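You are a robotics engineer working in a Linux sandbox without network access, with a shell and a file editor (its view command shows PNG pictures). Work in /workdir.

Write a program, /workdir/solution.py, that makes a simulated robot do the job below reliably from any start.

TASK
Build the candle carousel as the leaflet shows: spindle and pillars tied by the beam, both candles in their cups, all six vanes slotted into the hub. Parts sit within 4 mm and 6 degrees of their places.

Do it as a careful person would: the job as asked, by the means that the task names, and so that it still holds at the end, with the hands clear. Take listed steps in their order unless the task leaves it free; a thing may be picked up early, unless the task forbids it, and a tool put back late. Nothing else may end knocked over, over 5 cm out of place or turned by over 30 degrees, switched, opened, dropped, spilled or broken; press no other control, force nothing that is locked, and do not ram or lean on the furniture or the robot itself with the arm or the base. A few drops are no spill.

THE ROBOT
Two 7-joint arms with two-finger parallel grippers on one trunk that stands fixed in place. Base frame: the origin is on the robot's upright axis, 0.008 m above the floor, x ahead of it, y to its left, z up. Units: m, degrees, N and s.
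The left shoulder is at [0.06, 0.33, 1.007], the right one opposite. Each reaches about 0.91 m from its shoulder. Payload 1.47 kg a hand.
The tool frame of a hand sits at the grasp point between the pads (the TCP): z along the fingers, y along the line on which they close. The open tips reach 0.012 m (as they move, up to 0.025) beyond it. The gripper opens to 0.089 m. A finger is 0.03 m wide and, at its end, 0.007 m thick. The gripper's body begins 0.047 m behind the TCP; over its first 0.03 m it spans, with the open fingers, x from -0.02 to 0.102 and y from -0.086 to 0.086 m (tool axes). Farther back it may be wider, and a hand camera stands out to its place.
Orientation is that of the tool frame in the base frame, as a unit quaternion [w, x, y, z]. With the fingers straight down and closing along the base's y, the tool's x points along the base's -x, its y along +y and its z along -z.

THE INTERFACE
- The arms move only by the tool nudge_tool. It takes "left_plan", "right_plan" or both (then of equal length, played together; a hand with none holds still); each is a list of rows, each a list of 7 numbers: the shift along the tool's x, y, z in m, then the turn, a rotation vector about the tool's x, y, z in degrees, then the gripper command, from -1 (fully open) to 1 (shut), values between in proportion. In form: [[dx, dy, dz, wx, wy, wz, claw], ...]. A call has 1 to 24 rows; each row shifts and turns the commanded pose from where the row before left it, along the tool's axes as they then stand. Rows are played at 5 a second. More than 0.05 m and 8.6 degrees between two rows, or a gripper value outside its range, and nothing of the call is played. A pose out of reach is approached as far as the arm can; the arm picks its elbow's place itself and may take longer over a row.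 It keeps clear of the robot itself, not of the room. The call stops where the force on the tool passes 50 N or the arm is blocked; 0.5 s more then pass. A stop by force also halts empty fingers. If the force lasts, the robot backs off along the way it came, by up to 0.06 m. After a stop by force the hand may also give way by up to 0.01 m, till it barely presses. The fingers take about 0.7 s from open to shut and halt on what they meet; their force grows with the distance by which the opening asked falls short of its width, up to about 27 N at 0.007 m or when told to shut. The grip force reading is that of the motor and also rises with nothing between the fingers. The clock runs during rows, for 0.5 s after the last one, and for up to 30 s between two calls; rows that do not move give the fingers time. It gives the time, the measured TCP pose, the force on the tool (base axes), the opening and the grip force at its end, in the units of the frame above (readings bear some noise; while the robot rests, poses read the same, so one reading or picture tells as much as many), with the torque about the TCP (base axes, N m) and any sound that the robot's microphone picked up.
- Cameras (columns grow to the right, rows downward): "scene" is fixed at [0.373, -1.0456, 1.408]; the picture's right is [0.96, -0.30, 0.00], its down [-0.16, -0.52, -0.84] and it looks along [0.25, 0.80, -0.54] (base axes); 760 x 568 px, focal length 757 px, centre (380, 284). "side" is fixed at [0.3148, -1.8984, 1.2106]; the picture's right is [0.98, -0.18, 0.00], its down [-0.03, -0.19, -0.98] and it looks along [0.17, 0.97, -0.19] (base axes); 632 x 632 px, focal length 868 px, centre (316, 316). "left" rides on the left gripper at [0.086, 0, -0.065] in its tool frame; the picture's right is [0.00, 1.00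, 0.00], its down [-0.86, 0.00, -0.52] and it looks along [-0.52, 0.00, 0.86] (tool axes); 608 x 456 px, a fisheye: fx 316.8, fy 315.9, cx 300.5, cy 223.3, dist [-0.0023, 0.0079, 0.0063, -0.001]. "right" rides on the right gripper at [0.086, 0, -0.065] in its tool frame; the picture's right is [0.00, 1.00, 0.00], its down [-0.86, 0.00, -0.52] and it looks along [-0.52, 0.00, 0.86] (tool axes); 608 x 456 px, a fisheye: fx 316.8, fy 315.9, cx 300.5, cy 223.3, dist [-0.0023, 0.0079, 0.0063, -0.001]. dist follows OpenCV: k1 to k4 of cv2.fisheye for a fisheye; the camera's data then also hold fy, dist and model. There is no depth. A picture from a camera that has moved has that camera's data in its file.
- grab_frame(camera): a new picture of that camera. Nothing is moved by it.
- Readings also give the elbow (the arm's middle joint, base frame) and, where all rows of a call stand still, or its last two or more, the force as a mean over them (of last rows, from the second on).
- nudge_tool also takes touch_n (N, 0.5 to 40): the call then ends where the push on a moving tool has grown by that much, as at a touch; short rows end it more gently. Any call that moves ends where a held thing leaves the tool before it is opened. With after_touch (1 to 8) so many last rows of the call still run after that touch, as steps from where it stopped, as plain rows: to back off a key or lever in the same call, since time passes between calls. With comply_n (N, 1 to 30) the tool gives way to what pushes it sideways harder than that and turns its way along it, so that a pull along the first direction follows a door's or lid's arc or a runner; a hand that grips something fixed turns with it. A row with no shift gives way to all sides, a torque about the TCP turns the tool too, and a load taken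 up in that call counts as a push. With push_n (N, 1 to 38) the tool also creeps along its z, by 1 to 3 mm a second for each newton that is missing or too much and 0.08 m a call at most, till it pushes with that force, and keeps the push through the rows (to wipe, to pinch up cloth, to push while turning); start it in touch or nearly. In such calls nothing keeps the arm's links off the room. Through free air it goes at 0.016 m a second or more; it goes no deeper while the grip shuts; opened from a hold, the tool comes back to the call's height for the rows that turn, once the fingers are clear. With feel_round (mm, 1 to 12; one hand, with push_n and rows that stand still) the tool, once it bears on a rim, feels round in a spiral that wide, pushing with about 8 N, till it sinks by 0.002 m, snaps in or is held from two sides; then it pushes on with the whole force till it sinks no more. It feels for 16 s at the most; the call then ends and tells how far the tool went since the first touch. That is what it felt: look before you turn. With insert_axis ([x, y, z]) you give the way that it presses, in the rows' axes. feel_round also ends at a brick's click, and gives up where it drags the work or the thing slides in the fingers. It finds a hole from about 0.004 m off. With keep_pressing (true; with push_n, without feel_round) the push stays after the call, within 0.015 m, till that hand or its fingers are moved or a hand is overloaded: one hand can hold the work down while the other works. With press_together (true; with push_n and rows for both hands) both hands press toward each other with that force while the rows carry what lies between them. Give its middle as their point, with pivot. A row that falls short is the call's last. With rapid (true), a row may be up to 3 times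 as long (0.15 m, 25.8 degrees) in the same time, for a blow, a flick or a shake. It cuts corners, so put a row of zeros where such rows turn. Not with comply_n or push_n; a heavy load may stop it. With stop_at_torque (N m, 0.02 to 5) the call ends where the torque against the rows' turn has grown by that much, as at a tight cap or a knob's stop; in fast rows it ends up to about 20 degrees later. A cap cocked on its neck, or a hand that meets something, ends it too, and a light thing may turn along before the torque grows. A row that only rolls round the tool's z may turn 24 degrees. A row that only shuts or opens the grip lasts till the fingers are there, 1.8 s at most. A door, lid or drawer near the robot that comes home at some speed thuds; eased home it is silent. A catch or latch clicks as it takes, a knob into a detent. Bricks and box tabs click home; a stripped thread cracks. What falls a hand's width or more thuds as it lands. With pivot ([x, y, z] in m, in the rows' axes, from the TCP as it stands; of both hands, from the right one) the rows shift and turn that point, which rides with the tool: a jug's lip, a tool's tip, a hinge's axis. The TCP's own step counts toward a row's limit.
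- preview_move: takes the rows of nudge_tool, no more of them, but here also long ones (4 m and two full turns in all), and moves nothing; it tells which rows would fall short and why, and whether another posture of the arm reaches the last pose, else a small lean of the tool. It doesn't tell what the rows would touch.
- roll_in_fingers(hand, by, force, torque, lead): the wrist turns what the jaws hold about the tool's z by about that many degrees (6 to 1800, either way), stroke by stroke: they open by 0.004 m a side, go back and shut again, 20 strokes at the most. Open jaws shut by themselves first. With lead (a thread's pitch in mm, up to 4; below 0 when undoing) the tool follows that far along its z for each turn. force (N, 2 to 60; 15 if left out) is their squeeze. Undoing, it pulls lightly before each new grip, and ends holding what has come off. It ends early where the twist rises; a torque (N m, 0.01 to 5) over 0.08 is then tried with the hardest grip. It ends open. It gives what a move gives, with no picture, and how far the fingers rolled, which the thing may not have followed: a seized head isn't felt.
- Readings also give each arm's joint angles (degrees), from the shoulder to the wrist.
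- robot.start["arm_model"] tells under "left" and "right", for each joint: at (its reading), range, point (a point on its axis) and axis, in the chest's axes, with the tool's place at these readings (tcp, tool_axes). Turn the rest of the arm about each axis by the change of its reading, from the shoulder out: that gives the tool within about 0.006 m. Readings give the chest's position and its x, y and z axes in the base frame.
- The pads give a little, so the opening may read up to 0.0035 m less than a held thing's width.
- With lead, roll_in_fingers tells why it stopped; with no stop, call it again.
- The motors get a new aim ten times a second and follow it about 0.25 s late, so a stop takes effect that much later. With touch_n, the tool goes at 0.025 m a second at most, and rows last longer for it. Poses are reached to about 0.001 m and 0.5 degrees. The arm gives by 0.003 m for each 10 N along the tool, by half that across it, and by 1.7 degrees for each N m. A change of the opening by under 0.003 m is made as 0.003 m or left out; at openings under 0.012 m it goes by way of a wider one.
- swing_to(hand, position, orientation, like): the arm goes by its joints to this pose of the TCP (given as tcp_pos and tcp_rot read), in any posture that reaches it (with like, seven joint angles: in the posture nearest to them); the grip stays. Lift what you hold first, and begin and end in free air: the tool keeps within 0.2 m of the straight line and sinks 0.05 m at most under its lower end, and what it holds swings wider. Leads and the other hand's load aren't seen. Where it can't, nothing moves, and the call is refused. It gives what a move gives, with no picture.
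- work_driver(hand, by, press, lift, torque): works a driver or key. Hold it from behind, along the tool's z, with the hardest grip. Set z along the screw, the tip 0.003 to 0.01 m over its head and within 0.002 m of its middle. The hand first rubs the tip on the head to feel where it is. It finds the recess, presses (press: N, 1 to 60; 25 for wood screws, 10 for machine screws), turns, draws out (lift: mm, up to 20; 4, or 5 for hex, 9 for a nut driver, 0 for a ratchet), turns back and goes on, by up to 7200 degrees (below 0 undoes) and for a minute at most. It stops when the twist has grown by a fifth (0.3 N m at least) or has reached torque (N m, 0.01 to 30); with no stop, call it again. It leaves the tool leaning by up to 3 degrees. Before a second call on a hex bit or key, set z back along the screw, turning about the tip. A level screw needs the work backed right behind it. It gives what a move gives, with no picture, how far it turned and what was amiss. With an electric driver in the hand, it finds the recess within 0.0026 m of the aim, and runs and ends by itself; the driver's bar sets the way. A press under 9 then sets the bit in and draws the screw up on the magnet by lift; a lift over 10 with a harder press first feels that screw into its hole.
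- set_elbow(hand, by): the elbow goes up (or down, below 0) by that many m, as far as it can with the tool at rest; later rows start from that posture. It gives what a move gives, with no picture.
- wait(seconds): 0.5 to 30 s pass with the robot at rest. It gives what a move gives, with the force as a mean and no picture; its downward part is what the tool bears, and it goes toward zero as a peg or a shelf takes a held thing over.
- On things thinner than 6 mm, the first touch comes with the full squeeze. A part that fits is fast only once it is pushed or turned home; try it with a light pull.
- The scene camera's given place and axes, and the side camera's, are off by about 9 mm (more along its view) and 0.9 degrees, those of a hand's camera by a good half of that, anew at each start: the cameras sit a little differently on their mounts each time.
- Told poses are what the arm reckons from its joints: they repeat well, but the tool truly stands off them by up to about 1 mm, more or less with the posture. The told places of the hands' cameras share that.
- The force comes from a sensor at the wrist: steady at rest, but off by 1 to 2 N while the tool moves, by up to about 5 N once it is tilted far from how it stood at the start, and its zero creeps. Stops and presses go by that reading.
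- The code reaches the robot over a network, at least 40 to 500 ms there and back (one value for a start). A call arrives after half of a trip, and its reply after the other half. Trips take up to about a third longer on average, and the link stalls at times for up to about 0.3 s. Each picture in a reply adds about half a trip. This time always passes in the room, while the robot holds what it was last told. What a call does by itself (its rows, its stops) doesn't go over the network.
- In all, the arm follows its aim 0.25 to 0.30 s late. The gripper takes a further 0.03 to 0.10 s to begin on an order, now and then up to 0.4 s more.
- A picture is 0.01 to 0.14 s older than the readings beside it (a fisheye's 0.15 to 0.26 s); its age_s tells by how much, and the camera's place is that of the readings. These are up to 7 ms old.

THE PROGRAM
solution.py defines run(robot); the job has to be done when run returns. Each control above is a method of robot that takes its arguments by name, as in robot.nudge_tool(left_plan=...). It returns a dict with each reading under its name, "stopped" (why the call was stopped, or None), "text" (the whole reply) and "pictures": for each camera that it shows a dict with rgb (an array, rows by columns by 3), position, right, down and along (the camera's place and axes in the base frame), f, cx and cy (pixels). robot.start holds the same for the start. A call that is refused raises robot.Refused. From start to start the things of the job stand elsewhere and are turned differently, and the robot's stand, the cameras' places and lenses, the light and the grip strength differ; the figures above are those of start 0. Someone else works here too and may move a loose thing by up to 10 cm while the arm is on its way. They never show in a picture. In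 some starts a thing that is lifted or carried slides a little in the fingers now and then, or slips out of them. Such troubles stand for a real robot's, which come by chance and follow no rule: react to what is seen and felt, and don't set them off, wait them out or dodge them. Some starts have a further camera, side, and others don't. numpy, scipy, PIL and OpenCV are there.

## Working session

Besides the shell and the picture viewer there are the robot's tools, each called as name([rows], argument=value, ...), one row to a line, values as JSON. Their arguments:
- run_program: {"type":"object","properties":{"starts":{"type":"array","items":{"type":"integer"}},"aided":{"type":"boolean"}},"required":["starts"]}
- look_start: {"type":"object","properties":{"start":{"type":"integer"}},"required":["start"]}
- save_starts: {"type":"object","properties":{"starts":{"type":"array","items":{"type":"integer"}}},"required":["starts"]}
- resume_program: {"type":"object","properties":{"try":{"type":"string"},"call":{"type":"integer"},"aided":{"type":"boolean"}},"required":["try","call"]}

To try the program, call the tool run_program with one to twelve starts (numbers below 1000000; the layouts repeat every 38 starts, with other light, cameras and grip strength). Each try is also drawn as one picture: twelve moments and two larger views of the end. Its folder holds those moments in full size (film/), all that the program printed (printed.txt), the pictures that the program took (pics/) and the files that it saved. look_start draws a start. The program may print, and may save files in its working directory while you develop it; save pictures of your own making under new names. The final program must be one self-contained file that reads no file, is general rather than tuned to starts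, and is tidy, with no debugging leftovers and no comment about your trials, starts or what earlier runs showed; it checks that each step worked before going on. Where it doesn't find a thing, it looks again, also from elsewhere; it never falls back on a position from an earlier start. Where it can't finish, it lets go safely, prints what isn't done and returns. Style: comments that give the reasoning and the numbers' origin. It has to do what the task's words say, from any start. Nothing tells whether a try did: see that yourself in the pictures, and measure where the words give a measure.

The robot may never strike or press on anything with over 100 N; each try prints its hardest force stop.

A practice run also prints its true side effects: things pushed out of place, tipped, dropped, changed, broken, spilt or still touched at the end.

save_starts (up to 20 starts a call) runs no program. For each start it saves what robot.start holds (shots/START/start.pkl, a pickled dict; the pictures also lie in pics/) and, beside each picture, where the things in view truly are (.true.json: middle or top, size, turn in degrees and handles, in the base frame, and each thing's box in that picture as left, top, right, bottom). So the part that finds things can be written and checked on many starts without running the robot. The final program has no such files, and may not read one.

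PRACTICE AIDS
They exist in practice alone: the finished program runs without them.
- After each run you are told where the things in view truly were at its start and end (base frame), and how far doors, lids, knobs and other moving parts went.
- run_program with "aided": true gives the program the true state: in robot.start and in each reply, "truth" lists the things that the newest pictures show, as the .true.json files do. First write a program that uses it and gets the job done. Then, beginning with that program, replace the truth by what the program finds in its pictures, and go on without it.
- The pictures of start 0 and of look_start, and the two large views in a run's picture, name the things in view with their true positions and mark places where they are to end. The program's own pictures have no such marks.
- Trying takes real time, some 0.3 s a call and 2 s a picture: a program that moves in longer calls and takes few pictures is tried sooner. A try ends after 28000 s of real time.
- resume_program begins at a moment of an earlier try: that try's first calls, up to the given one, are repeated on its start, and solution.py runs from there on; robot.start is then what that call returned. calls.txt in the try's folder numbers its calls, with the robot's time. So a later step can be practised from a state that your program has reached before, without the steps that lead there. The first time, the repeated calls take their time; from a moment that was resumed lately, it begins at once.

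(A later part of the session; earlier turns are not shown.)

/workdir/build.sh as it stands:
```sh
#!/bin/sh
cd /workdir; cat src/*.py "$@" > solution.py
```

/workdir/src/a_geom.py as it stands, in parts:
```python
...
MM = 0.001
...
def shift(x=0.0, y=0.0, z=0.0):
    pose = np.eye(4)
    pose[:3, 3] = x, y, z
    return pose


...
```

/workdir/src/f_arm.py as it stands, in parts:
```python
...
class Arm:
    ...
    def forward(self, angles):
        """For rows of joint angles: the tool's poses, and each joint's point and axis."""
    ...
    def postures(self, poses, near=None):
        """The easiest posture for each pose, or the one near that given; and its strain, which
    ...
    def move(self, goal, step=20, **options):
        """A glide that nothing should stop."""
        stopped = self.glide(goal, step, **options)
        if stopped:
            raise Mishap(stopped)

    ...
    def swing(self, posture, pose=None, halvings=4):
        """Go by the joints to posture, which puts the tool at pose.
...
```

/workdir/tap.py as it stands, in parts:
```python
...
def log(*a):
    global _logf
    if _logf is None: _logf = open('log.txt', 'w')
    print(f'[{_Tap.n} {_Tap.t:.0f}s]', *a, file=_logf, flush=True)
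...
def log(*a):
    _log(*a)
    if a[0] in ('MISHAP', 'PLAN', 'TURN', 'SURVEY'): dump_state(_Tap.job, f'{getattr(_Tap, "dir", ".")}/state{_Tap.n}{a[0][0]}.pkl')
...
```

resume_program(try="032_start109", call=205)

```text
start 109: the program ran to its end; ended at 422 s after 17 calls; force stops 0; side effects: none; picture: runs/034_start109/film.png
truly, at the start (base frame, m): carousel base middle [0.685, -0.072, 0.76], turned -96.0 degrees; carousel spindle middle [0.686, 0.395, 0.829], turned 60.0 degrees; carousel pillar middle [0.72, 0.214, 0.834], turned -6.0 degrees; carousel candle middle [0.711, 0.124, 0.782], turned -6.0 degrees; carousel pillar middle [0.716, 0.169, 0.834], turned -6.0 degrees; carousel candle middle [0.707, 0.08, 0.782], turned -6.0 degrees; carousel beam middle [0.493, 0.276, 0.747], turned 108.0 degrees; carousel hub middle [0.513, -0.192, 0.752], turned 115.0 degrees; carousel vane middle [0.688, -0.265, 0.759], turned -173.0 degrees; carousel vane middle [0.693, -0.311, 0.759], turned -173.0 degrees; carousel vane middle [0.699, -0.356, 0.759], turned -173.0 degrees; carousel vane middle [0.704, -0.402, 0.759], turned -173.0 degrees; carousel vane middle [0.545, -0.38, 0.748], turned -93.0 degrees; carousel vane middle [0.599, -0.492, 0.748], turned 86.0 degrees
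truly, at the end (base frame, m): carousel base middle [0.685, -0.072, 0.76], turned -96.0 degrees; carousel spindle middle [0.683, -0.075, 0.861], turned -93.0 degrees; carousel pillar middle [0.692, -0.004, 0.845], turned 62.0 degrees; carousel candle middle [0.711, 0.124, 0.782], turned -6.0 degrees; carousel pillar middle [0.678, -0.14, 0.845], turned -14.0 degrees; carousel candle middle [0.755, -0.079, 0.797], turned 78.0 degrees; carousel beam middle [0.493, 0.276, 0.747], turned 108.0 degrees; carousel hub middle [0.513, -0.192, 0.752], turned 115.0 degrees; carousel vane middle [0.688, -0.265, 0.759], turned -173.0 degrees; carousel vane middle [0.693, -0.311, 0.759], turned -173.0 degrees; carousel vane middle [0.699, -0.356, 0.759], turned -173.0 degrees; carousel vane middle [0.704, -0.402, 0.759], turned -173.0 degrees; carousel vane middle [0.545, -0.38, 0.748], turned -93.0 degrees; carousel vane middle [0.599, -0.492, 0.748], turned 86.0 degrees; carousel parts block middle [0.719, 0.199, 0.752], turned -96.0 degrees; vane rail middle [0.758, -0.373, 0.754], turned -173.0 degrees
[-0.4  -0.66 -0.89]
None [ 753.4 -135.7  878.9] [-0.2  1.2  0. ]
None [ 754.7 -165.6  887. ] [-0.2  1.1  0.4]
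None [ 753.5 -194.8  895.4] [0.4 0.7 0.2]
None [ 751.3 -225.1  903.4] [0.3 0.9 0.1]
```

```bash
cd /workdir && cat src/i_*.py
```

```text
# ======================================================================================
# Planning: which hand takes which part, how, and where to
# ======================================================================================

STAND_OFF = 55 * MM    # the straight stretch to and from a grasp
DETOUR = 3             # what one more carry counts for; an easy carry costs under 1, an awkward one 4

# A part's pose, labelled so that a grasp fits it as it is, and the arm's posture there.
Stop = collections.namedtuple('Stop', 'cost pose angles')
# One carry. way is the part's pose on its bearer, or None if it is only put down to be taken anew.
Carry = collections.namedtuple('Carry', 'cost part arm grasp start end way')


class Planner(Scene):
    def __init__(self, robot):
        super().__init__(robot)
        self.setbacks = {arm: [] for arm in self.arms}    # postures at which a step has failed

    def efforts(self, arm, poses, gap, skip, near=None):
        """How awkward it is to hold the tool at each of poses and to get there, along the
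        fingers or from above; and the postures."""
        angles, costs = np.zeros((len(poses), 7)), np.full(len(poses), np.inf)
        wrists = poses[:, :3, 3] - arm.WRIST * poses[:, :3, 2]
        left = np.flatnonzero((poses[:, 2, 2] < 0.1) & (length(wrists - arm.shoulder) < 0.74))
        if len(left):
            angles[left], costs[left] = arm.postures(poses[left], near)
        for posture in self.setbacks[arm]:
            costs += 1.5 * (np.abs(angles - posture).max(1) < 12)
        for ends, shares in ((poses @ shift(z=-STAND_OFF), (0, 1, 0.2, 0.55)), (lifted(poses, STAND_OFF), (1, 0.45))):
            there = angles.copy()
            for share in shares:
                left = np.flatnonzero(np.isfinite(costs))
                if not len(left):
                    break
                if share == 1:
                    there[left], short = arm.solve(ends[left], angles[left], 8)
                    costs[left] += np.where(short < 1 * MM, arm.strain(there[left]) / 4, np.inf)
                stations, postures = ((a + share * (b - a))[left] for a, b in ((poses, ends), (angles, there)))
                room = self.clearances(arm, stations, postures, gap, None, skip, [self.other(arm).parked] * (share == 1))
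                costs[left] += 0.3 * crowding(room, 20 * MM)
        return costs, angles

    def stops(self, part, poses, labels, arm, grasp):
        """For each of the part's poses, the easiest Stop among its labels."""
        poses = (np.array(poses)[:, None] @ np.array(labels)).reshape(-1, 4, 4)
        costs, angles = self.efforts(arm, poses @ grasp.pose, grasp.gap, [part])
        best = costs.reshape(-1, len(labels)).argmin(1) + np.arange(0, len(poses), len(labels))
        return [Stop(costs[i], poses[i], angles[i]) for i in best]

    def holds(self, part):
        """The (arm, grasp, Stop) by which a part can be taken where it is."""
        if part.holder:
            return [(part.holder, part.holder.grasp, Stop(0.0, part.place, part.holder.angles))]
        holds = [(arm, grasp, self.stops(part, [part.pose], SYMMETRIES[part.shape], arm, grasp)[0])
                 for arm, grasp in itertools.product(self.arms, GRASPS[part.shape])]
        return sorted((hold for hold in holds if np.isfinite(hold[2].cost)),
                      key=lambda hold: hold[1].cost + hold[2].cost)

    def seating(self, part, ways, arm, grasp):
        """The easiest Stop with the part in one of ways, and that way."""
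        bearer = self.bearer_for(part.shape).place
        stop, = self.stops(part, [bearer], ways, arm, grasp)
        return stop if grasp.firm else stop._replace(cost=np.inf), inverse(bearer) @ stop.pose

    def direct(self, parts, ways):
        """The easiest Carry of any of parts into one of ways, or None."""
        best, least = None, np.inf
        for part in parts:
            for arm, grasp, start in self.holds(part):
                if grasp.firm and grasp.cost + start.cost < least:
                    end, way = self.seating(part, ways, arm, grasp)
                    if grasp.cost + start.cost + end.cost < least:
                        least = grasp.cost + start.cost + end.cost
                        best = Carry(least, part, arm, grasp, start, end, way)
        return best

    def free_spots(self, part, count=2):
        """Places on the table with room all round, not far from the part or from both arms."""
        spots = np.array([(x, y, self.table.height + 10 * MM)
                          for x in np.arange(0.3, 0.75, 0.02) for y in np.arange(-0.6, 0.61, 0.02)])
        room = np.min([thing.shape.distance(apply(inverse(thing.place), spots))
                       for thing in self.standing() if thing is not part]
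                      + [[self.table.room(spot) for spot in spots]], 0)
        scores = np.minimum(room, 0.11) - 0.04 * length(spots - part.place[:3, 3]) - 0.1 * length(spots[:, :2] - [0.45, 0])
        scores[room < min(part.shape.radius, 0.07) + 10 * MM] = -np.inf
        for _ in range(count):
            if np.isfinite(scores.max()):
                spot = spots[scores.argmax()]
                scores[length(spots - spot) < 0.2] = -np.inf
                yield spot[:2]

    def layovers(self, part):
        """Poses in which the part could be put down."""
        return [shift(*spot, self.table.height) @ turn(Z, yaw) @ shift(*-apply(rest, part.shape.middle)[:2]) @ rest
                for spot in self.free_spots(part) for rest, period in LAYOVERS[part.shape]
                for yaw in np.arange(0, period, 30)]

    def indirect(self, part, ways=None):
        """The first Carry of the easiest chain that puts the part down once or twice on its way
        to one of ways; without ways, of the easiest that just puts it down. Or None."""
        layovers, labels = self.layovers(part), SYMMETRIES[part.shape]
        if not layovers:
            return None
        onward = np.zeros(len(layovers))
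        if not ways:
            # Fingers that reach past the part keep it from being laid quite down.
            layovers = [lifted(pose, 15 * MM) for pose in layovers]
        else:
            holds = list(itertools.product(self.arms, GRASPS[part.shape]))
            there = np.array([[stop.cost + grasp.cost / 2 for stop in self.stops(part, layovers, labels, arm, grasp)]
                              for arm, grasp in holds])
            seats = np.array([self.seating(part, ways, arm, grasp)[0].cost + grasp.cost / 2 for arm, grasp in holds])
            onward = (there + seats[:, None]).min(0)
            onward = np.minimum(onward, DETOUR + (there + (there + onward).min(1, keepdims=True)).min(0))
        carries = [Carry(grasp.cost + start.cost + end.cost + more, part, arm, grasp, start, end, None)
                   for arm, grasp, start in self.holds(part)
                   for end, more in zip(self.stops(part, layovers, labels, arm, grasp), onward)]
        return min((carry for carry in carries if np.isfinite(carry.cost)), key=lambda carry: carry.cost, default=None)

    def about_spindle(self, angle):
        return self.base.pose @ turn(Z, angle) @ inverse(self.base.pose)

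    def stroke(self, angles):
        """The easiest way to turn the hub by one of angles with a vane for a handle:
        (cost, vane, arm, grasp, Stop, angle), or None."""
        rotor, strokes = self.with_borne(self.seated(HUB)[0]), []
        free = [arm for arm in self.arms if not arm.load]
        for vane, arm, grasp, angle in itertools.product(self.seated(VANE), free, HANDLES, angles):
            arc = np.array([self.about_spindle(part_way) for part_way in np.linspace(0, angle, 5)])
            poses = arc @ vane.place @ grasp.pose
            # Rows can't take the arm from one kind of posture to another.
            costs, postures = self.efforts(arm, poses, grasp.gap, rotor, arm.postures(poses[2:3])[0][0])
            if np.isfinite(costs.max()) and np.abs(np.diff(postures, axis=0)).max() < 15 + abs(angle) / 2:
                # With the wrist nearly straight, the tool strays from the arc by up to 5 mm.
                cost = costs.max() + grasp.cost + abs(angle) / 200 + ramp(np.abs(postures[:, 5]).min(), 15, 0)
                strokes.append((cost, vane, arm, grasp, Stop(costs[0], vane.place, postures[0]), angle))
        return min(strokes, key=lambda stroke: stroke[0], default=None)
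```

```bash
cd /workdir && cat src/j_*.py
```

```text
# ======================================================================================
# The job
# ======================================================================================

def ring(radius, z, x=0):
    return [(x * X + radius * heading(angle) + z * Z) * MM for angle in range(0, 360, 90)]


# A joint is made by lowering a part through depth (mm), onto what is named. sights are the
# points around it, in the part's frame, that a camera has to see.
Joint = collections.namedtuple('Joint', 'onto depth sights')
JOINTS = {
    SPINDLE: [Joint('bearing', 18, ring(7, 4))],
    PILLAR: [Joint('socket', 13, ring(9, 4))],
    CANDLE: [Joint('cup', 13.5, ring(11, 4))],
    BEAM: [Joint('needle', 12, ring(8, -6)),
           Joint('pegs', PEG, ring(13, -4, -SOCKET_SPAN) + ring(13, -4, SOCKET_SPAN))],
    HUB: [Joint('needle', HUB_HOLE, ring(8, -6))],
    VANE: [Joint('slot', 2 * VANE_HALF, ring(11, -2, -5))],
}
HOVER = 8        # mm above a joint's mouth at which the part is looked at
TOUCH = 2.5      # N: above the noise of a moving tool, and too little to shift a part in the fingers
PATIENCE = 8     # tries after which a step is given up


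def grip_doubt(part):
    """Flat pads leave a part free to slide and to swivel between them, and no more."""
    return doubt((2.5, 0.3, 2.5), (0.4, 3, 0.4), inverse(part.pose))


class Job(Planner):
    def __init__(self, robot):
        super().__init__(robot)
        self.errands = {}    # the posture that an arm is working toward

    # ---- taking and leaving ----

    def approach(self, part, arm, grasp, stop):
        """Put the open fingers round a part, after a last look at it from close by."""
        part.pose = part.pose @ inverse(part.place) @ stop.pose
        self.errands = {arm: stop.angles}
        self.clear_away(self.other(arm))
        arm.set_gap(grasp.gap)
        self.travel(arm, stop.pose @ grasp.pose @ shift(z=-STAND_OFF), stop.angles)
        views = self.look(arm)
        if part.bearer:
            self.measure(views)
            share, _ = agreement(views, part.bearer, self.things)
        else:
            share, _ = refine(views, part, self.things, level_doubt(part, (2, 2, 0.2), (0.02, 0.02, 1.5)), 16)
        log('pre-grasp', part.shape.name, round(share, 2), mmdeg(inverse(stop.pose) @ part.place))  # DEV
        snap(views, [part], self.things)  # DEV
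        if share < SURE * (0.6 if part.bearer else 1) or apart(stop.pose, part.place)[0] > 10 * MM:
            raise Mishap(f'the {part.shape.name} is not where it was')
        goal = part.place @ grasp.pose @ inverse(arm.error.pose)
        near, nearer = goal @ raised(-35), goal @ raised(-4)
        if arm.play(arm.line(near, 5) + arm.line(nearer, 5, near) + arm.line(goal, 1.5, nearer), touch_n=4):
            # Round a lying part, the lower finger may reach the table a little early.
            if apart(goal, arm.pose)[0] > 5 * MM:
                raise Mishap(f'the fingers met something on their way to the {part.shape.name}')

    def take_hold(self, part, arm, grasp, stop):
        self.approach(part, arm, grasp, stop)
        arm.set_gap(0)
        log('gap', arm.gap, arm.force)  # DEV
        if not grasp.width - 3.5 < arm.gap < grasp.width + 1.5:
            gap = arm.gap
            arm.set_gap(max(grasp.gap, gap + 6))
            raise Mishap(f'the fingers shut to {gap:.1f} mm on the {part.shape.name}')

    def pick(self, carry):
        part, arm, grasp = carry.part, carry.arm, carry.grasp
        self.take_hold(part, arm, grasp, carry.start)
        part.pose, part.holder = inverse(grasp.pose), arm
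        arm.load, arm.grasp, arm.astray, start = part, grasp, False, arm.aim
        try:
            fumble(self, arm)  # DEV
            arm.move(lifted(start, 45 * MM), 5)
        except Mishap:
            # What is still in the fingers goes back down where it came from.
            if arm.load:
                arm.glide(start, 1.5, touch_n=TOUCH)
                self.let_go(arm)
            raise

    def let_go(self, arm, bearer=None):
        part, arm.load = arm.load, None
        part.pose = inverse(bearer.place) @ part.place if bearer else part.place
        part.holder, part.bearer = None, bearer
        arm.set_gap(arm.grasp.gap)
        self.back_off(arm)

    @staticmethod
    def back_off(arm):
        arm.play([arm.aim @ raised(-back) for back in (3, 7, 13, 22, 36, 55)])

    def clear_away(self, arm):
        """Park an arm, and before it the other one if that bars its way."""
        if not self.route(arm, arm.perch, arm.parked):
            self.park(self.other(arm))
        self.park(arm)

    def set_down(self, carry):
        """Lower the held part till it touches, and let go of it."""
        arm, goal = carry.arm, carry.end.pose @ inverse(carry.part.pose)
        self.errands = {arm: carry.end.angles}
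        self.travel(arm, lifted(goal, (90 if arm.astray else 30) * MM), carry.end.angles)
        arm.glide(lifted(goal, -20 * MM), 1.4, touch_n=TOUCH)
        log('put down', (arm.pose - goal)[:3, 3] * 1e3)  # DEV
        self.let_go(arm)

    def lay_over(self, carry):
        self.set_down(carry)
        part = carry.part
        part.pose = carry.end.pose
        spread = level_doubt(part, (3, 3, 0.2), (0.02, 0.02, 4))
        if refine(self.look(carry.arm), part, self.things, spread, 30)[0] < SURE:
            raise Mishap(f'the {part.shape.name} did not stay as it was put down')

    # ---- making a joint ----

    def target(self, carry, joint):
        """The part's pose with the joint made, going by the latest fit."""
        pose = self.bearer_for(carry.part.shape).place @ carry.way
        if joint.onto == 'needle':
            pose[:3, 3] = apply(self.seated(SPINDLE)[0].place, SPINDLE_LENGTH * MM * Z) - joint.depth * MM * Z
        if joint.onto == 'pegs':
            a, b = (apply(pillar.place, PILLAR_LENGTH * MM * Z) for pillar in self.seated(PILLAR))
            pose = frame((a + b) / 2 - joint.depth * MM * Z, Z, (b - a) * np.sign((b - a) @ pose[:3, 0]))
        return pose

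    def watch(self, carry, joint):
        """Views of a joint: two from the free hand, square to each other, and the holder's own."""
        arm, watcher = carry.arm, self.other(carry.arm)
        watcher.set_gap(min(watcher.asked_gap, 30))
        target = self.target(carry, joint)
        points = np.vstack([apply(pose, joint.sights) for pose in (carry.part.place, target @ raised(joint.depth))])
        covers = [(thing.shape, thing.place) for thing in (*self.things, arm.hand)]
        # The watcher also keeps clear of where the holder goes next.
        goal = target @ inverse(carry.part.pose)
        rivals = [arm.angles, *arm.solve(np.array([goal, goal @ shift(z=-STAND_OFF)]), arm.angles)[0]]
        views = []

        def dislike(sights):
            taken = [unit((view.camera[:3, 3] - points.mean(0))[:2]) for view in views]
            return steepness(sights) + sum(6 * (unit(sights[:, :2]) @ old) ** 4 for old in taken)

        for _ in range(2):
            pose, angles = self.vantage(watcher, points, dislike, covers, rivals)
            if pose is None:
                break
            log('watch', ((pose @ watcher.mount.pose)[:3, 3] - points.mean(0)) * 1e3, angles.round())  # DEV
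            if apart(pose, watcher.pose)[0] > 1 * MM:
                self.travel(watcher, pose, angles)
            views += self.look(watcher)
        return views + self.look(arm)

    def lower(self, arm, target, joint):
        """Lower the held part toward target till it touches; returns how many mm it is short."""
        def station(height):
            # The hand turns only in steps of about 0.8 degrees, so its turn is taken as it is read.
            reach = (arm.load.place - arm.pose)[:3, 3]
            return shift(*apply(target, height * MM * Z) - reach - arm.aim[:3, 3]) @ arm.aim

        arm.move(station(joint.depth + HOVER - 1), 5)
        # A stop comes 0.25 s late, so the rows are short at the mouth and at the bottom.
        heights = np.r_[joint.depth + np.array([4, 2, 1, 0, -1, -2]),
                        np.linspace(joint.depth - 4, 2.5, int(joint.depth / 3.5)), np.arange(1.2, -4, -1.2)]
        arm.play([station(height) for height in heights], touch_n=TOUCH)
        short = (arm.pose - station(0))[:3, 3] @ target[:3, 2] / MM
        log('peck', arm.load.shape.name, self.aside, 'left', round(short, 1), 'of', joint.depth, ((arm.pose - station(short))[:3, 3] @ target[:3, :2]) * 1e3)  # DEV
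        return short

    def see_held(self, views, part):
        """Fit the held part and the carousel to the views; returns whether the part shows."""
        self.measure(views, part, grip_doubt(part))
        return agreement(views, part, self.things)[0] > SURE

    def find_held(self, views, part):
        """The same, and if the part doesn't show there, for one that has slid a long way."""
        before = part.pose
        if not self.see_held(views, part):
            part.pose = before
            for times, reach in ((5, 70), (2, 30)):
                Fit(views, {part: times ** 2 * grip_doubt(part)}, self.things).hunt(part, [part], reach)
            if not self.see_held(views, part):
                part.pose, part.holder.astray = before, True
                raise Mishap(f'the {part.shape.name} has shifted in the fingers')

    def glance(self, part):
        """Whether the held part shows about where it was in the fingers, from where the hands are.
        Two views are too few to trust a fit that says otherwise."""
        before = part.pose
        if self.see_held(self.look(*self.arms), part) and apart(before, part.pose)[0] < 2 * MM:
            return True
        part.pose = before
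        return False

    def is_made(self, carry, joint):
        """Whether the joint looks made; a part that gives way in the fingers only feels so."""
        if not self.glance(carry.part):
            self.find_held(self.watch(carry, joint), carry.part)
        off = inverse(self.target(carry, joint)) @ carry.part.place
        log('made?', mmdeg(off))  # DEV
        return max(length(off[:2, 3]), off[2, 3]) < 3 * MM and angle_between(off[:3, 2], Z) < 7

    def join(self, carry, joint):
        """Line the held part up by sight and lower it, till it goes in.

        The arm lands about 0.3 mm off its aim, which is all the play that a joint has, so it may
        take several tries. They spread out in a sunflower pattern, in case the views mislead,
        and more so along the pads, which is the way that the holder's own camera sees least well.
        """
        arm, part = carry.arm, carry.part
        near = False
        for tries in range(32):
            # The base stays put under a touch on the rim, but all that stands on it shifts a little.
            if not (near and tries % 4 and (part.shape in RODS or self.glance(part))):
                self.find_held(self.watch(carry, joint), part)
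            aside = np.array([0.26, 0.19, 0]) * MM * np.sqrt(tries) * heading(137.5 * tries)
            target = self.target(carry, joint) @ shift(*aside)
            self.aside = mmdeg(inverse(self.target(carry, joint)) @ target)[:2]  # DEV
            hover = target @ raised(joint.depth + HOVER) @ inverse(arm.error.pose @ part.pose)
            distance, angle = apart(hover, arm.pose)
            if self.clearances(arm, (target @ inverse(part.pose))[None], arm.angles[None], arm.gap).min() < -2 * MM:
                arm.astray = True
                raise Mishap(f'the {part.shape.name} has slid so that the fingers are in its way')
            log('correction', mmdeg(inverse(arm.pose @ part.pose) @ hover @ part.pose))  # DEV
            if angle > 0.8:
                arm.move(hover, 3)
            near = distance < 10 * MM and angle < 6
            if near and self.lower(arm, target, joint) < 2.5 and self.is_made(carry, joint):
                return
            arm.move(hover, 3)
        raise Mishap(f'the {part.shape.name} did not go onto the {joint.onto}')

    def seat(self, carry):
        arm, part = carry.arm, carry.part
        self.errands = {arm: carry.end.angles}
        first = JOINTS[part.shape][0]
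        hover = self.target(carry, first) @ raised(first.depth + HOVER) @ inverse(part.pose)
        self.travel(arm, lifted(hover, 30 * MM), carry.end.angles)
        if arm.glide(hover, 3, touch_n=TOUCH):
            arm.move(lifted(arm.aim, HOVER * MM), 3)
        for joint in JOINTS[part.shape]:
            self.join(carry, joint)
        self.let_go(arm, self.bearer_for(part.shape))
        self.confirm(self.look(*self.arms), part, SEAT_DOUBT / 2)
        if not part.bearer:
            raise Mishap(f'the {part.shape.name} does not seem to sit right')

    # ---- turning the hub ----

    def stroke_toward(self, angles):
        """The easiest stroke by one of angles, or else part of the way; or None."""
        return next(filter(None, (self.stroke(np.divide(angles, parts)) for parts in (1, 2, 3))), None)

    def turn_hub(self, stroke):
        """Turn the hub by a vane, which also brings a leaning frame upright."""
        if not stroke:
            raise Mishap('no hand can turn the hub')
        _, vane, arm, grasp, stop, angle = stroke
        log('TURN', arm.name, round(stroke[0], 2), grasp.pitch, round(angle))  # DEV
        hub = self.seated(HUB)[0]
        before = bearing(hub.pose[:, 0])
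        self.take_hold(vane, arm, grasp, stop)
        angle += wrap(before - bearing(hub.pose[:, 0]))
        seat = self.base.pose @ SEATS[HUB][0]
        upright = seat @ inverse(self.base.pose @ swayed(HUB, SEATS[HUB][0], self.sway))
        # The joints lag unevenly; at 2 degrees a row the tool keeps to the arc.
        arc = [self.about_spindle(part_way) @ upright for part_way in np.linspace(0, angle, 2 + int(abs(angle) / 2))]
        start, rows = arm.aim, arm.line(upright @ arm.aim, 1.5)
        for stretch in np.array_split(arc, 1 + len(arc) // 12):
            stopped, rows = arm.play(rows + list(stretch @ start), touch_n=6), []
            if stopped or arm.contorted():
                break
        log('turned', stopped, arm.force, self.sway * 1e3)  # DEV
        arm.set_gap(grasp.gap)
        self.back_off(arm)
        if stopped:
            raise Mishap(stopped)
        hub.pose = inverse(self.base.pose) @ stretch[-1] @ hub.place
        self.measure(self.look(arm))

    def askew(self):
        """The turn that brings two vanes over the beam, as the leaflet shows them from above."""
        return wrap(-bearing(self.seated(HUB)[0].pose[:, 0]), 60)

    def offer_slot(self):
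        """The slots for the next vane, with the hub turned till one of them is easy to reach.

        The first three vanes go into every other slot, as in the leaflet; that keeps the hub level.
        """
        slots = self.free_seats(VANE)
        threes = [[slot for slot in SEATS[VANE][k::2] if any(slot is free for free in slots)] for k in (0, 1)]
        if 0 < len(threes[0]) != len(threes[1]) > 0:
            slots = min(threes, key=len)
        for _ in range(4):
            now = self.direct(self.at_hand(VANE), slots)
            anyhow = self.direct_anywhere()
            if not self.seated(VANE) or not anyhow or (now and now.cost < anyhow.cost + 0.8):
                break
            turns = [wrap(bearing(anyhow.way[:, 0]) - bearing(slot[:, 0])) for slot in slots]
            least = min(turns, key=abs)
            # Within 20 degrees of the best side a slot is as good as there.
            stroke = self.stroke_toward([angle - np.clip(angle / 2, -20, 20)
                                         for angle in turns if abs(angle) < abs(least) + 45])
            if not stroke:
                return self.free_seats(VANE)
            self.turn_hub(stroke)
        return slots

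    def direct_anywhere(self):
        """The easiest Carry of a vane if a free slot faced any way wanted."""
        things = self.things
        self.things = [thing for thing in things if thing not in self.seated(VANE)]
        carry = self.direct(self.at_hand(VANE), [spin @ SEATS[VANE][0] for spin in ROUND])
        self.things = things
        return carry

    # ---- the steps ----

    def at_hand(self, shape):
        """The loose parts to choose from; one that is held or lies on the base comes first."""
        parts = self.loose(shape)
        return ([part for part in parts if part.holder]
                or [part for part in parts if length((part.place - self.base.pose)[:2, 3]) < BASE.extent[0]] or parts)

    def add(self, shape):
        """Bring a part of that shape into its seat, or a carry nearer to it."""
        parts = self.at_hand(shape)
        if not parts:
            raise Mishap(f'no loose {shape.name} was found')
        if self.bears_more(shape):
            raise Mishap(f'the {shape.name} cannot be put in under what is built')
        for arm in self.arms:
            if arm.load and arm.load.shape is not shape:
                self.unload(arm)
        if shape is VANE:
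            ways = self.offer_slot()
        else:
            # The far seat first, while nothing stands in front of it.
            seat = max(self.free_seats(shape), key=lambda pose: (self.base.pose @ pose)[0, 3])
            ways = [seat @ spin for spin in SPINS[shape]]
        carry = self.direct(parts, ways)
        if not carry or carry.cost > 2 * DETOUR:
            anywhere = [spin @ SEATS[VANE][0] for spin in ROUND] if shape is VANE else ways
            detour = next(filter(None, (self.indirect(part, anywhere) for part in parts)), None)
            if not carry or (detour and detour.cost + DETOUR < carry.cost):
                carry = detour
        # If no chain of carries is in sight, the part may lie better once it is put down anew.
        carry = carry or next(filter(None, map(self.indirect, parts)), None)
        if not carry:
            raise Mishap(f'no hand can take the {shape.name} where it lies')
        log('PLAN', shape.name, carry.arm.name, round(carry.cost, 2), carry.grasp.pitch, carry.start.angles.round(), carry.way is not None, carry.end.angles.round())  # DEV
        if carry.part.holder:
            self.clear_away(self.other(carry.arm))
        else:
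            self.pick(carry)
        if carry.way is None:
            self.lay_over(carry)
        else:
            self.seat(carry)

    def withdraw(self):
        """Take both hands up out of the work and park them."""
        self.things = [thing for thing in self.things if not thing.holder or thing.holder.load is thing]
        for arm in self.arms:
            if arm.load:
                arm.glide(lifted(arm.aim, 30 * MM), 5)
            elif self.clearances(arm, arm.pose[None], arm.angles[None], arm.gap).min() < 15 * MM:
                self.back_off(arm)
        for arm in sorted(self.arms, key=lambda arm: bool(arm.load)):
            if arm.load and arm.astray:
                self.unload(arm)
            self.clear_away(arm)

    def unload(self, arm):
        carry = self.indirect(arm.load)
        if not carry:
            raise Mishap(f'there is no place to put the {arm.load.shape.name} down')
        self.set_down(carry)

    def undone(self):
        """What is still to do, in order: for each step its name, and what does it or part of it."""
        steps = [(f'{shape.name} {number + 1} of {len(seats)}', functools.partial(self.add, shape))
                 for shape, seats in SEATS.items() for number in range(len(self.seated(shape)), len(seats))]
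        if self.seated(VANE) and self.sway.any():
            steps.insert(0, ('setting the frame upright', lambda: self.turn_hub(self.stroke([0]))))
        if self.seated(VANE) and abs(self.askew()) > 2.5:
            steps.append(('turning two vanes over the beam', lambda: self.turn_hub(self.stroke_toward([self.askew()]))))
        return steps

    def look_over(self):
        self.withdraw()
        self.survey()

    def attempt(self, name, step):
        """Whether a step ran to its end. If it didn't, the postures that it led to are shunned."""
        self.errands = {}
        try:
            step()
        except (Mishap, self.robot.Refused, np.linalg.LinAlgError) as mishap:
            log('MISHAP', name, mishap)  # DEV
            print(f'{name}: {mishap}')
            for arm, posture in self.errands.items():
                self.setbacks[arm].append(posture)
            return False
        return True

    def build(self):
        """Work through the steps. After a mishap, and before ending, all is looked over anew."""
        for arm in self.arms:
            arm.glide(lifted(arm.pose, max(arm.shoulder[2] + 0.1 - arm.pose[2, 3], 0)), 40)
        tries, lost = collections.Counter(), True
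        while True:
            if lost or not self.undone():
                seen = any(self.attempt('looking', self.look_over) for _ in range(PATIENCE))
                if not seen or not self.undone():
                    return
            name, step = self.undone()[0]
            tries[name] += 1
            if tries[name] > PATIENCE:
                return
            lost = not self.attempt(name, step)
            for arm in self.arms:
                # After every third try, what is still held is put down to be taken anew.
                arm.astray |= tries[name] % 3 == 0

    def leave(self):
        """Put down what is still held, and take the hands away."""
        self.attempt('leaving', self.withdraw)
        for arm in self.arms:
            if arm.load:
                self.attempt('leaving', functools.partial(self.unload, arm))
                self.attempt('leaving', self.withdraw)


def run(robot):
    job = Job(robot)
    try:
        job.build()
    finally:
        job.leave()
        undone = [name for name, _ in job.undone()]
        print('Not done: ' + ', '.join(undone) + '.' if undone else 'The carousel is built.')
```

```bash
cd /workdir && cat > t49.py <<'E'
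import glob,re,collections,numpy as np
S=collections.defaultdict(list)
for f in sorted(glob.glob('runs/03[02]_*/log.txt')+glob.glob('runs/025_*/log.txt')):
    if '109' in f: continue
    for l in open(f):
        m=re.search(r'seat\? (\w+) ([\d.]+) \[(.*?)\]',l)
        if m: S[m[1]].append((float(m[2]),*map(float,m[3].split())))
np.set_printoptions(precision=2,suppress=True,linewidth=200)
for k,v in S.items():
    v=np.array(v); print(k,np.histogram(v[:,0],np.arange(0,1.01,.1))[0]); g=v[v[:,0]>.45]
    print('   lean',np.quantile(np.hypot(g[:,4],g[:,5]),[.5,.9,.99,1]),'dz',np.quantile(g[:,3],[0,.5,.9,.99,1]))
E
python t49.py; grep -h "seat? pillar" runs/032_start109/log.txt | sed -E 's/ +/ /g' | cut -c1-90; grep -n "def gone" -A12 src/*.py; grep -n "def refine" -A22 src/*.py; grep -n "def agreement" -A16 src/*.py; grep -n "def doubt" -A12 src/*.py
```

```text
hub [84  8  3  7  1  2 13 30 13  5]
   lean [1.26 3.57 4.15 4.15] dz [-2.77 -0.34  0.24  0.51  0.6 ]
beam [89  0  0  1  1  0  2  7 32 34]
   lean [0.25 0.58 0.8  0.9 ] dz [-1.16 -0.15  0.09  0.4   0.44]
pillar [132   2   0   0   0   2   0   8  91  97]
   lean [0.21 1.01 2.45 2.89] dz [-1.31  0.21  0.85  1.62  1.74]
spindle [ 8 49  3  0  0  0  0  2 52 52]
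   lean [0.34 0.79 1.63 2.05] dz [-0.17  1.19  1.71  1.85  1.98]
candle [148   0   1   0   1   0   0   5  53 124]
   lean [0.34 0.62 0.91 0.92] dz [-1.62 -0.06  0.52  0.84  1.05]
vane [ 61   9   3   1   0   1   2   2  45 260]
   lean [2.74 3.53 4.84 6.18] dz [-0.83  0.15  1.    2.11  3.04]
[26 41s] seat? pillar 0.03 [-0.21 -0.23 0.22 0.42 -0.46 0. ] [-0. 0. 0.]
[26 41s] seat? pillar 0.01 [ 0.02 -0.15 0.05 0.3 0.04 -0. ] [-0. 0. 0.]
[266 505s] seat? pillar 0.36 [-0.61 0.9 -1.07 -2.44 -0.3 -0.01] [0. 0. 0.]
[266 505s] seat? pillar 0.15 [ 0.03 0.2 -0.08 1.31 0.31 -0. ] [0. 0. 0.]
[458 841s] seat? pillar 0.89 [ 0.05 -0.09 0.65 -0.16 0.24 0. ] [0. 0. 0.]
[458 841s] seat? pillar 0.45 [-0.08 0.77 -0.19 0.2 -0.03 0. ] [0. 0. 0.]
[559 1003s] seat? pillar 0.86 [ 0.49 0.48 -0.35 -0.01 -0.14 -0. ] [0. 0. 0.]
[559 1003s] seat? pillar 0.45 [-0.94 -0.79 -0.25 -3.57 -0.63 -0.02] [0. 0. 0.]
[671 1194s] seat? pillar 0.84 [ 0.27 0. -0.06 -0.28 -0.19 -0. ] [0. 0. 0.]
[671 1194s] seat? pillar 0.43 [-0.48 1.14 0.01 -2.12 -0.57 -0.01] [0. 0. 0.]
[763 1339s] seat? pillar 0.89 [ 0.11 -0.17 0.36 -0.19 0.22 0. ] [0. 0. 0.]
[763 1339s] seat? pillar 0.4 [-0.75 -0.29 -0.48 -1.17 1.03 0.01] [0. 0. 0.]
[849 1478s] seat? pillar 0.83 [ 0.52 0.63 -0.44 0.01 -0.11 0. ] [0. 0. 0.]
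[849 1478s] seat? pillar 0.47 [-1.14 -0.51 1.64 -3.35 -1.34 -0.04] [0. 0. 0.]
[925 1622s] seat? pillar 0.83 [ 0.3 0.12 -0.12 -0.12 -0.14 -0. ] [0. 0. 0.]
[925 1622s] seat? pillar 0.46 [-0.82 0.77 0.33 -2.33 -0.69 -0.01] [0. 0. 0.]
[1166 1970s] seat? pillar 0.89 [ 0.04 -0.21 0.7 -0.21 0.31 0. ] [-0. 0. 0.]
[1166 1970s] seat? pillar 0.44 [-0.29 0.1 0.14 -0.63 -0.11 -0. ] [-0. 0. 0.]
[1505 2428s] seat? pillar 0.88 [-0.03 0.18 -0.55 -0.16 0.01 0. ] [-0. 0. 0.]
[1505 2428s] seat? pillar 0.48 [-1.22 -1.05 1.47 -3.24 -1.12 -0.03] [-0. 0. 0.]
src/d_vision.py:288:def gone(views, thing, others):
src/d_vision.py-289-    """Whether the pictures show a good part of a thing's place, and none of them the thing.
src/d_vision.py-290-    Glare may wash its paint out in one."""
src/d_vision.py-291-    shares, counts = np.transpose([agreement([view], thing, others) for view in views])
src/d_vision.py-292-    return counts.sum() > 50 and shares @ counts < 0.25 * counts.sum() and not (shares[counts > 12] > 0.55).any()
src/e_search.py:132:def refine(views, thing, others, spread, reach=10):
src/e_search.py-133-    """Fit a thing to the views within spread (a covariance); returns its agreement."""
src/e_search.py-134-    fit = Fit(views, {thing: spread}, others)
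src/e_search.py-135-    fit.hunt(thing, [thing], reach)
src/e_search.py-136-    fit.settle([thing])
src/e_search.py-137-    return agreement(views, thing, others)
src/e_search.py-138-
src/e_search.py-139-
src/e_search.py-140-def find(chart, shape, rests, table, known, count=1, fallen=False):
src/e_search.py-141-    """Up to count things of that shape that the views bear out and that aren't among the known.
src/e_search.py-142-    For a fallen thing the rests are only rough."""
src/e_search.py-143-    found, sure = [], []
src/e_search.py-144-    for score, pose in chart.candidates(shape, rests, table)[:4 * count + 20]:
src/e_search.py-145-        thing = Thing(shape, pose)
src/e_search.py-146-        if len(sure) >= count and score < 0.8 * sure[count - 1]:
src/e_search.py-147-            break
src/e_search.py-148-        if any(overlap(thing, other, 3 * MM) > 0.5 for other in known):
src/e_search.py-149-            continue
src/e_search.py-150-        off = max(2.5, (shape.radius / 0.07) ** 2)    # mm; the larger a thing, the vaguer its place
src/e_search.py-151-        spread = level_doubt(thing, (off, off, 0.5), (0.05, 0.05, 3))
src/e_search.py-152-        if fallen:
src/e_search.py-153-            spread = doubt(2, 4 if shape in RODS else (8, 4, 4), shift(*shape.middle))
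src/e_search.py-154-            refine(chart.views, thing, known, 4 * spread, 16)
src/d_vision.py:277:def agreement(views, thing, others=()):
src/d_vision.py-278-    """The share of a thing's visible outline that the pictures bear out, and its point count."""
src/d_vision.py-279-    borne, count = 0.0, 0
src/d_vision.py-280-    for trace in trace_all(views, [thing], others, 2):
src/d_vision.py-281-        places, clear = trace.nearest_edges(np.zeros(trace.count))
src/d_vision.py-282-        painted = trace.inside[:, len(trace.offsets) // 2] > 0.2
src/d_vision.py-283-        borne += (trace.free & painted & (np.abs(places) < 1) & (clear > 0.2)).sum()
src/d_vision.py-284-        count += trace.free.sum()
src/d_vision.py-285-    return borne / (count + 3), count
src/d_vision.py-286-
src/d_vision.py-287-
src/d_vision.py-288-def gone(views, thing, others):
src/d_vision.py-289-    """Whether the pictures show a good part of a thing's place, and none of them the thing.
src/d_vision.py-290-    Glare may wash its paint out in one."""
src/d_vision.py-291-    shares, counts = np.transpose([agreement([view], thing, others) for view in views])
src/d_vision.py-292-    return counts.sum() > 50 and shares @ counts < 0.25 * counts.sum() and not (shares[counts > 12] > 0.55).any()
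src/d_vision.py:33:def doubt(mm, degrees, axes=np.eye(4)):
src/d_vision.py-34-    """The covariance of a pose, from its spreads along and about the given axes of its frame."""
src/d_vision.py-35-    spreads = np.r_[np.broadcast_to(mm, 3) * MM, np.radians(np.broadcast_to(degrees, 3))]
src/d_vision.py-36-    basis = np.kron(np.eye(2), axes[:3, :3])
src/d_vision.py-37-    basis[:3, 3:] = np.cross(axes[:3, 3], axes[:3, :3].T).T
src/d_vision.py-38-    return basis @ np.diag(spreads ** 2) @ basis.T
src/d_vision.py-39-
src/d_vision.py-40-
src/d_vision.py-41-def level_doubt(thing, mm, degrees):
src/d_vision.py-42-    """The same along the room's axes, about the thing's middle."""
src/d_vision.py-43-    return doubt(mm, degrees, frame(thing.shape.middle, thing.place[2, :3], thing.place[0, :3]))
src/d_vision.py-44-
src/d_vision.py-45-
```

```bash
cd /workdir && grep -n MISHAP runs/032_start118/log.txt; grep -E "PLAN pillar|peck pillar|measured pillar|made|correction" runs/032_start118/log.txt | sed -E 's/ +/ /g; s/\[ /[/g' | cut -c1-130 | sed -n 4,75p
```

```text
188:[226 398s] MISHAP pillar 1 of 2 the pillar did not go onto the socket
[81 167s] measured pillar ['0.90 109', '0.86 111', '0.70 47'] [-0.51 0.59 0.63 0.25 0.13 -0. ] 
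[81 167s] correction [1.22 -0.85 -0.32 -0.17 0.15 -0.24]
[83 171s] peck pillar [0. 0.] left 12.4 of 13 [-0.15 0.37]
[84 173s] correction [-0.02 -0.11 -0.22 -0.18 0.14 -0.17]
[86 176s] peck pillar [-0.19 0.13] left 12.6 of 13 [-0.01 0.33]
[87 177s] correction [0.06 -0.48 -0.12 -0.18 0.14 -0.17]
[89 180s] peck pillar [0.03 -0.27] left 12.9 of 13 [-0.18 -0.49]
[90 182s] correction [-0.06 0.04 0.38 -0.18 0.14 -0.17]
[92 185s] peck pillar [0.27 0.26] left 12.5 of 13 [-0.1 -0.15]
[100 199s] measured pillar ['0.89 111', '0.93 109', '0.65 49'] [-0.44 0.04 -0.02 0.01 0.18 0. ] 
[100 199s] correction [-0.45 -0.86 -0.49 -0.19 0.13 -0.07]
[102 203s] peck pillar [-0.51 -0.07] left 12.0 of 13 [-0.79 -0.08]
[103 205s] correction [1.43 0.12 -0.08 -0.21 0.13 0. ]
[105 208s] peck pillar [0.49 -0.23] left 13.0 of 13 [-0.09 -0.27]
[106 209s] correction [-1.05 0.76 -0.81 -0.23 0.19 0.03]
[108 212s] peck pillar [-0.16 0.45] left 12.3 of 13 [-0.16 0.39]
[109 214s] correction [-0.1 -1.48 -0.58 -0.21 0.13 0. ]
[111 217s] peck pillar [-0.32 -0.45] left 12.5 of 13 [-0.1 0.22]
[119 229s] measured pillar ['0.92 109', '0.91 111', '0.60 49'] [-0.11 -0.14 0.03 -0.05 0.07 -0. ] 
[119 229s] correction [0.95 0.32 0.48 -0.14 -0.05 -0.24]
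[121 233s] peck pillar [0.69 0.18] left 13.3 of 13 [0.51 0.55]
[122 234s] correction [-1.85 -0.38 -0.14 -0.09 -0.04 -0.25]
[124 238s] peck pillar [-0.72 0.22] left 11.6 of 13 [-0.42 -0.3 ]
[125 239s] correction [1.19 -1.19 0.29 -0.15 -0.06 -0.15]
[127 242s] peck pillar [0.35 -0.54] left 13.0 of 13 [0.09 0.5 ]
[128 244s] correction [0.22 0.9 -0.73 -0.09 -0.04 -0.25]
[130 247s] peck pillar [0.26 0.6 ] left 12.9 of 13 [0.25 0.05]
[138 260s] measured pillar ['0.86 111', '0.93 109', '0.56 49'] [-0.4 0.2 0.07 0.08 0.15 0. ] 
[138 260s] correction [-0.85 -1.67 0.67 -0.18 -0.07 -0.13]
[140 264s] peck pillar [-0.78 -0.33] left 11.9 of 13 [-0.12 0.14]
[141 265s] correction [1.46 0.02 -0.11 -0.22 -0.09 -0.19]
[143 268s] peck pillar [0.92 -0.15] left 13.2 of 13 [0.25 -0.04]
[144 270s] correction [-1.86 0.87 -0.25 -0.12 -0.06 -0.13]
[146 273s] peck pillar [-0.56 0.58] left 12.0 of 13 [0.18 0.5 ]
[147 274s] correction [0.12 -1.87 0.09 -0.22 -0.09 -0.19]
[149 278s] peck pillar [-0.13 -0.73] left 12.7 of 13 [0.36 0.01]
[157 289s] measured pillar ['0.93 109', '0.89 111', '0.62 49'] [0.27 0.02 -0.09 -0. -0.07 0. ] 
[157 289s] correction [0.68 0.89 0.06 -0.16 -0. -0.21]
[159 293s] peck pillar [0.8 0.49] left 13.4 of 13 [0.56 -0.05]
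[160 295s] correction [-2.36 -0.26 0.35 -0.11 0. -0.23]
[162 298s] peck pillar [-1.07 0.03] left 11.8 of 13 [0.21 -0.07]
[163 300s] correction [1.2 -1.47 0.39 -0.2 -0.03 -0.29]
[165 303s] peck pillar [0.78 -0.57] left 13.2 of 13 [0.88 -0.26]
[166 304s] correction [-1.5 1.62 -0.26 -0.11 0. -0.23]
[168 307s] peck pillar [-0.05 0.83] left 12.5 of 13 [0.26 -0.19]
[176 320s] measured pillar ['0.86 111', '0.90 109', '0.71 49'] [0.03 -0.18 0.14 -0.07 0.01 -0. ] 
[176 320s] correction [-1.33 -1.68 0.17 -0.15 -0.13 -0.2 ]
[178 324s] peck pillar [-0.75 -0.65] left 12.0 of 13 [0.3 0.28]
[179 325s] correction [1.38 0.66 -0.11 -0.2 -0.14 -0.27]
[181 328s] peck pillar [1.18 0.11] left 13.4 of 13 [0.85 0.3 ]
[182 330s] correction [-2.77 0.49 -0.05 -0.1 -0.11 -0.21]
[184 333s] peck pillar [-1. 0.51] left 12.1 of 13 [0.32 -0.29]
[185 334s] correction [0.44 -1.33 0.19 -0.2 -0.14 -0.27]
[187 338s] peck pillar [0.27 -0.89] left 12.9 of 13 [0.24 0.22]
[195 349s] measured pillar ['0.94 109', '0.89 111', '0.65 49'] [-0.33 0.24 -0.05 0.09 0.15 -0. ] 
[195 349s] correction [0.49 0.99 0.87 -0.13 -0.18 -0.19]
[197 353s] peck pillar [0.64 0.81] left 13.2 of 13 [0.73 -0.29]
[198 355s] correction [-1.8 -1.86 -0.34 -0.08 -0.17 -0.21]
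[200 358s] peck pillar [-1.24 -0.29] left 11.8 of 13 [0.37 0.18]
[201 360s] correction [1.55 -0.06 -0.42 -0.16 -0.13 -0.09]
[203 362s] peck pillar [1.2 -0.41] left 13.2 of 13 [0.82 -0.15]
[204 364s] correction [-1.72 1.38 -0.36 -0.16 -0.13 -0.09]
[206 367s] peck pillar [-0.52 0.91] left 12.3 of 13 [0.52 -0.23]
[214 378s] measured pillar ['0.88 110', '0.92 109', '0.69 49'] [0.21 -0.08 0.08 -0.04 -0.07 -0. ] 
[214 378s] correction [-0.95 -2.41 0.32 -0.16 -0.18 -0.16]
[216 383s] peck pillar [-0.47 -0.94] left 12.5 of 13 [0.54 0.62]
[217 384s] correction [0.66 1.38 0.01 -0.18 -0.17 -0.1 ]
[219 388s] peck pillar [1.24 0.47] left 13.5 of 13 [0.82 -0.35]
[220 389s] correction [-3.43 -0.99 -0.42 -0.13 -0.15 -0.19]
[222 392s] peck pillar [-1.38 0.27] left 11.2 of 13 [0.44 0.28]
[223 394s] correction [1.85 -1.58 -0.87 -0.2 -0.11 -0.07]
[225 397s] peck pillar [0.78 -0.89] left 13.6 of 13 [0.63 0.34]
```

```bash
cd /workdir && cat > ex10.py <<'E'

def run(robot):
    arm=Arm(robot,'right'); arm.asked_gap=29.6
    home=arm.pose.copy()
    end=arm.forward(np.array([[0.44, 46.46, 0.15, 64.44, 29.85, 66.37, -87.2]]))[0][0]
    g=lambda: cv2.GaussianBlur(robot.grab_frame(camera='left')['pictures']['left']['rgb'].astype(np.float32),(0,0),1)
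    for off in (20,12,6,0):
        arm.move(shift(x=off*MM)@home,8)
        robot.wait(seconds=0.5); a=g()
        goal=shift(x=off*MM)@end
        arm.swing(arm.postures(goal[None],arm.angles)[0][0],goal)
        b=g(); robot.wait(seconds=1.0); c=g()
        print(off,arm.angles,[np.abs(p-a)[0:80,380:430].max().round() for p in (b,c)])
        cv2.imwrite(f'off{off}.jpg',np.hstack([p[:200,200:500,::-1] for p in (a,b,c)]))
        arm.move(shift(x=20*MM)@end,8); arm.move(shift(x=20*MM)@home,8)
E
./build.sh ex10.py tap.py
```

```text
(no output)
```

resume_program(try="032_start109", call=205)

```text
start 109: the program ran to its end; ended at 450 s after 37 calls; force stops 0; side effects: none; picture: runs/035_start109/film.png
truly, at the start (base frame, m): carousel base middle [0.685, -0.072, 0.76], turned -96.0 degrees; carousel spindle middle [0.686, 0.395, 0.829], turned 60.0 degrees; carousel pillar middle [0.72, 0.214, 0.834], turned -6.0 degrees; carousel candle middle [0.711, 0.124, 0.782], turned -6.0 degrees; carousel pillar middle [0.716, 0.169, 0.834], turned -6.0 degrees; carousel candle middle [0.707, 0.08, 0.782], turned -6.0 degrees; carousel beam middle [0.493, 0.276, 0.747], turned 108.0 degrees; carousel hub middle [0.513, -0.192, 0.752], turned 115.0 degrees; carousel vane middle [0.688, -0.265, 0.759], turned -173.0 degrees; carousel vane middle [0.693, -0.311, 0.759], turned -173.0 degrees; carousel vane middle [0.699, -0.356, 0.759], turned -173.0 degrees; carousel vane middle [0.704, -0.402, 0.759], turned -173.0 degrees; carousel vane middle [0.545, -0.38, 0.748], turned -93.0 degrees; carousel vane middle [0.599, -0.492, 0.748], turned 86.0 degrees
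truly, at the end (base frame, m): carousel base middle [0.685, -0.072, 0.76], turned -96.0 degrees; carousel spindle middle [0.685, -0.072, 0.861], turned -94.0 degrees; carousel pillar middle [0.692, -0.005, 0.845], turned 61.0 degrees; carousel candle middle [0.711, 0.124, 0.782], turned -6.0 degrees; carousel pillar middle [0.677, -0.14, 0.845], turned -14.0 degrees; carousel candle middle [0.755, -0.08, 0.797], turned 77.0 degrees; carousel beam middle [0.493, 0.276, 0.747], turned 108.0 degrees; carousel hub middle [0.513, -0.192, 0.752], turned 115.0 degrees; carousel vane middle [0.688, -0.265, 0.759], turned -173.0 degrees; carousel vane middle [0.693, -0.311, 0.759], turned -173.0 degrees; carousel vane middle [0.699, -0.356, 0.759], turned -173.0 degrees; carousel vane middle [0.704, -0.402, 0.759], turned -173.0 degrees; carousel vane middle [0.545, -0.38, 0.748], turned -93.0 degrees; carousel vane middle [0.599, -0.492, 0.748], turned 86.0 degrees; carousel parts block middle [0.719, 0.199, 0.752], turned -96.0 degrees; candle carousel leaflet middle [0.971, -0.223, 0.874], turned -102.0 degrees
20 [  0.7  52.9  -0.9  53.6  30.1  70.7 -85.5] [np.float32(38.0), np.float32(24.0)]
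[ WARN:0@9.230] global loadsave.cpp:1063 imwrite_ Unsupported depth image for selected encoder is fallbacked to CV_8U.
12 [ -0.2  50.    0.9  58.3  28.8  68.5 -85.9] [np.float32(49.0), np.float32(31.0)]
6 [ -1.1  48.1   2.9  61.9  27.7  66.6 -86.1] [np.float32(52.0), np.float32(44.0)]
0 [ -0.7  46.3   1.8  64.7  28.4  65.8 -86.7] [np.float32(111.0), np.float32(67.0)]
```

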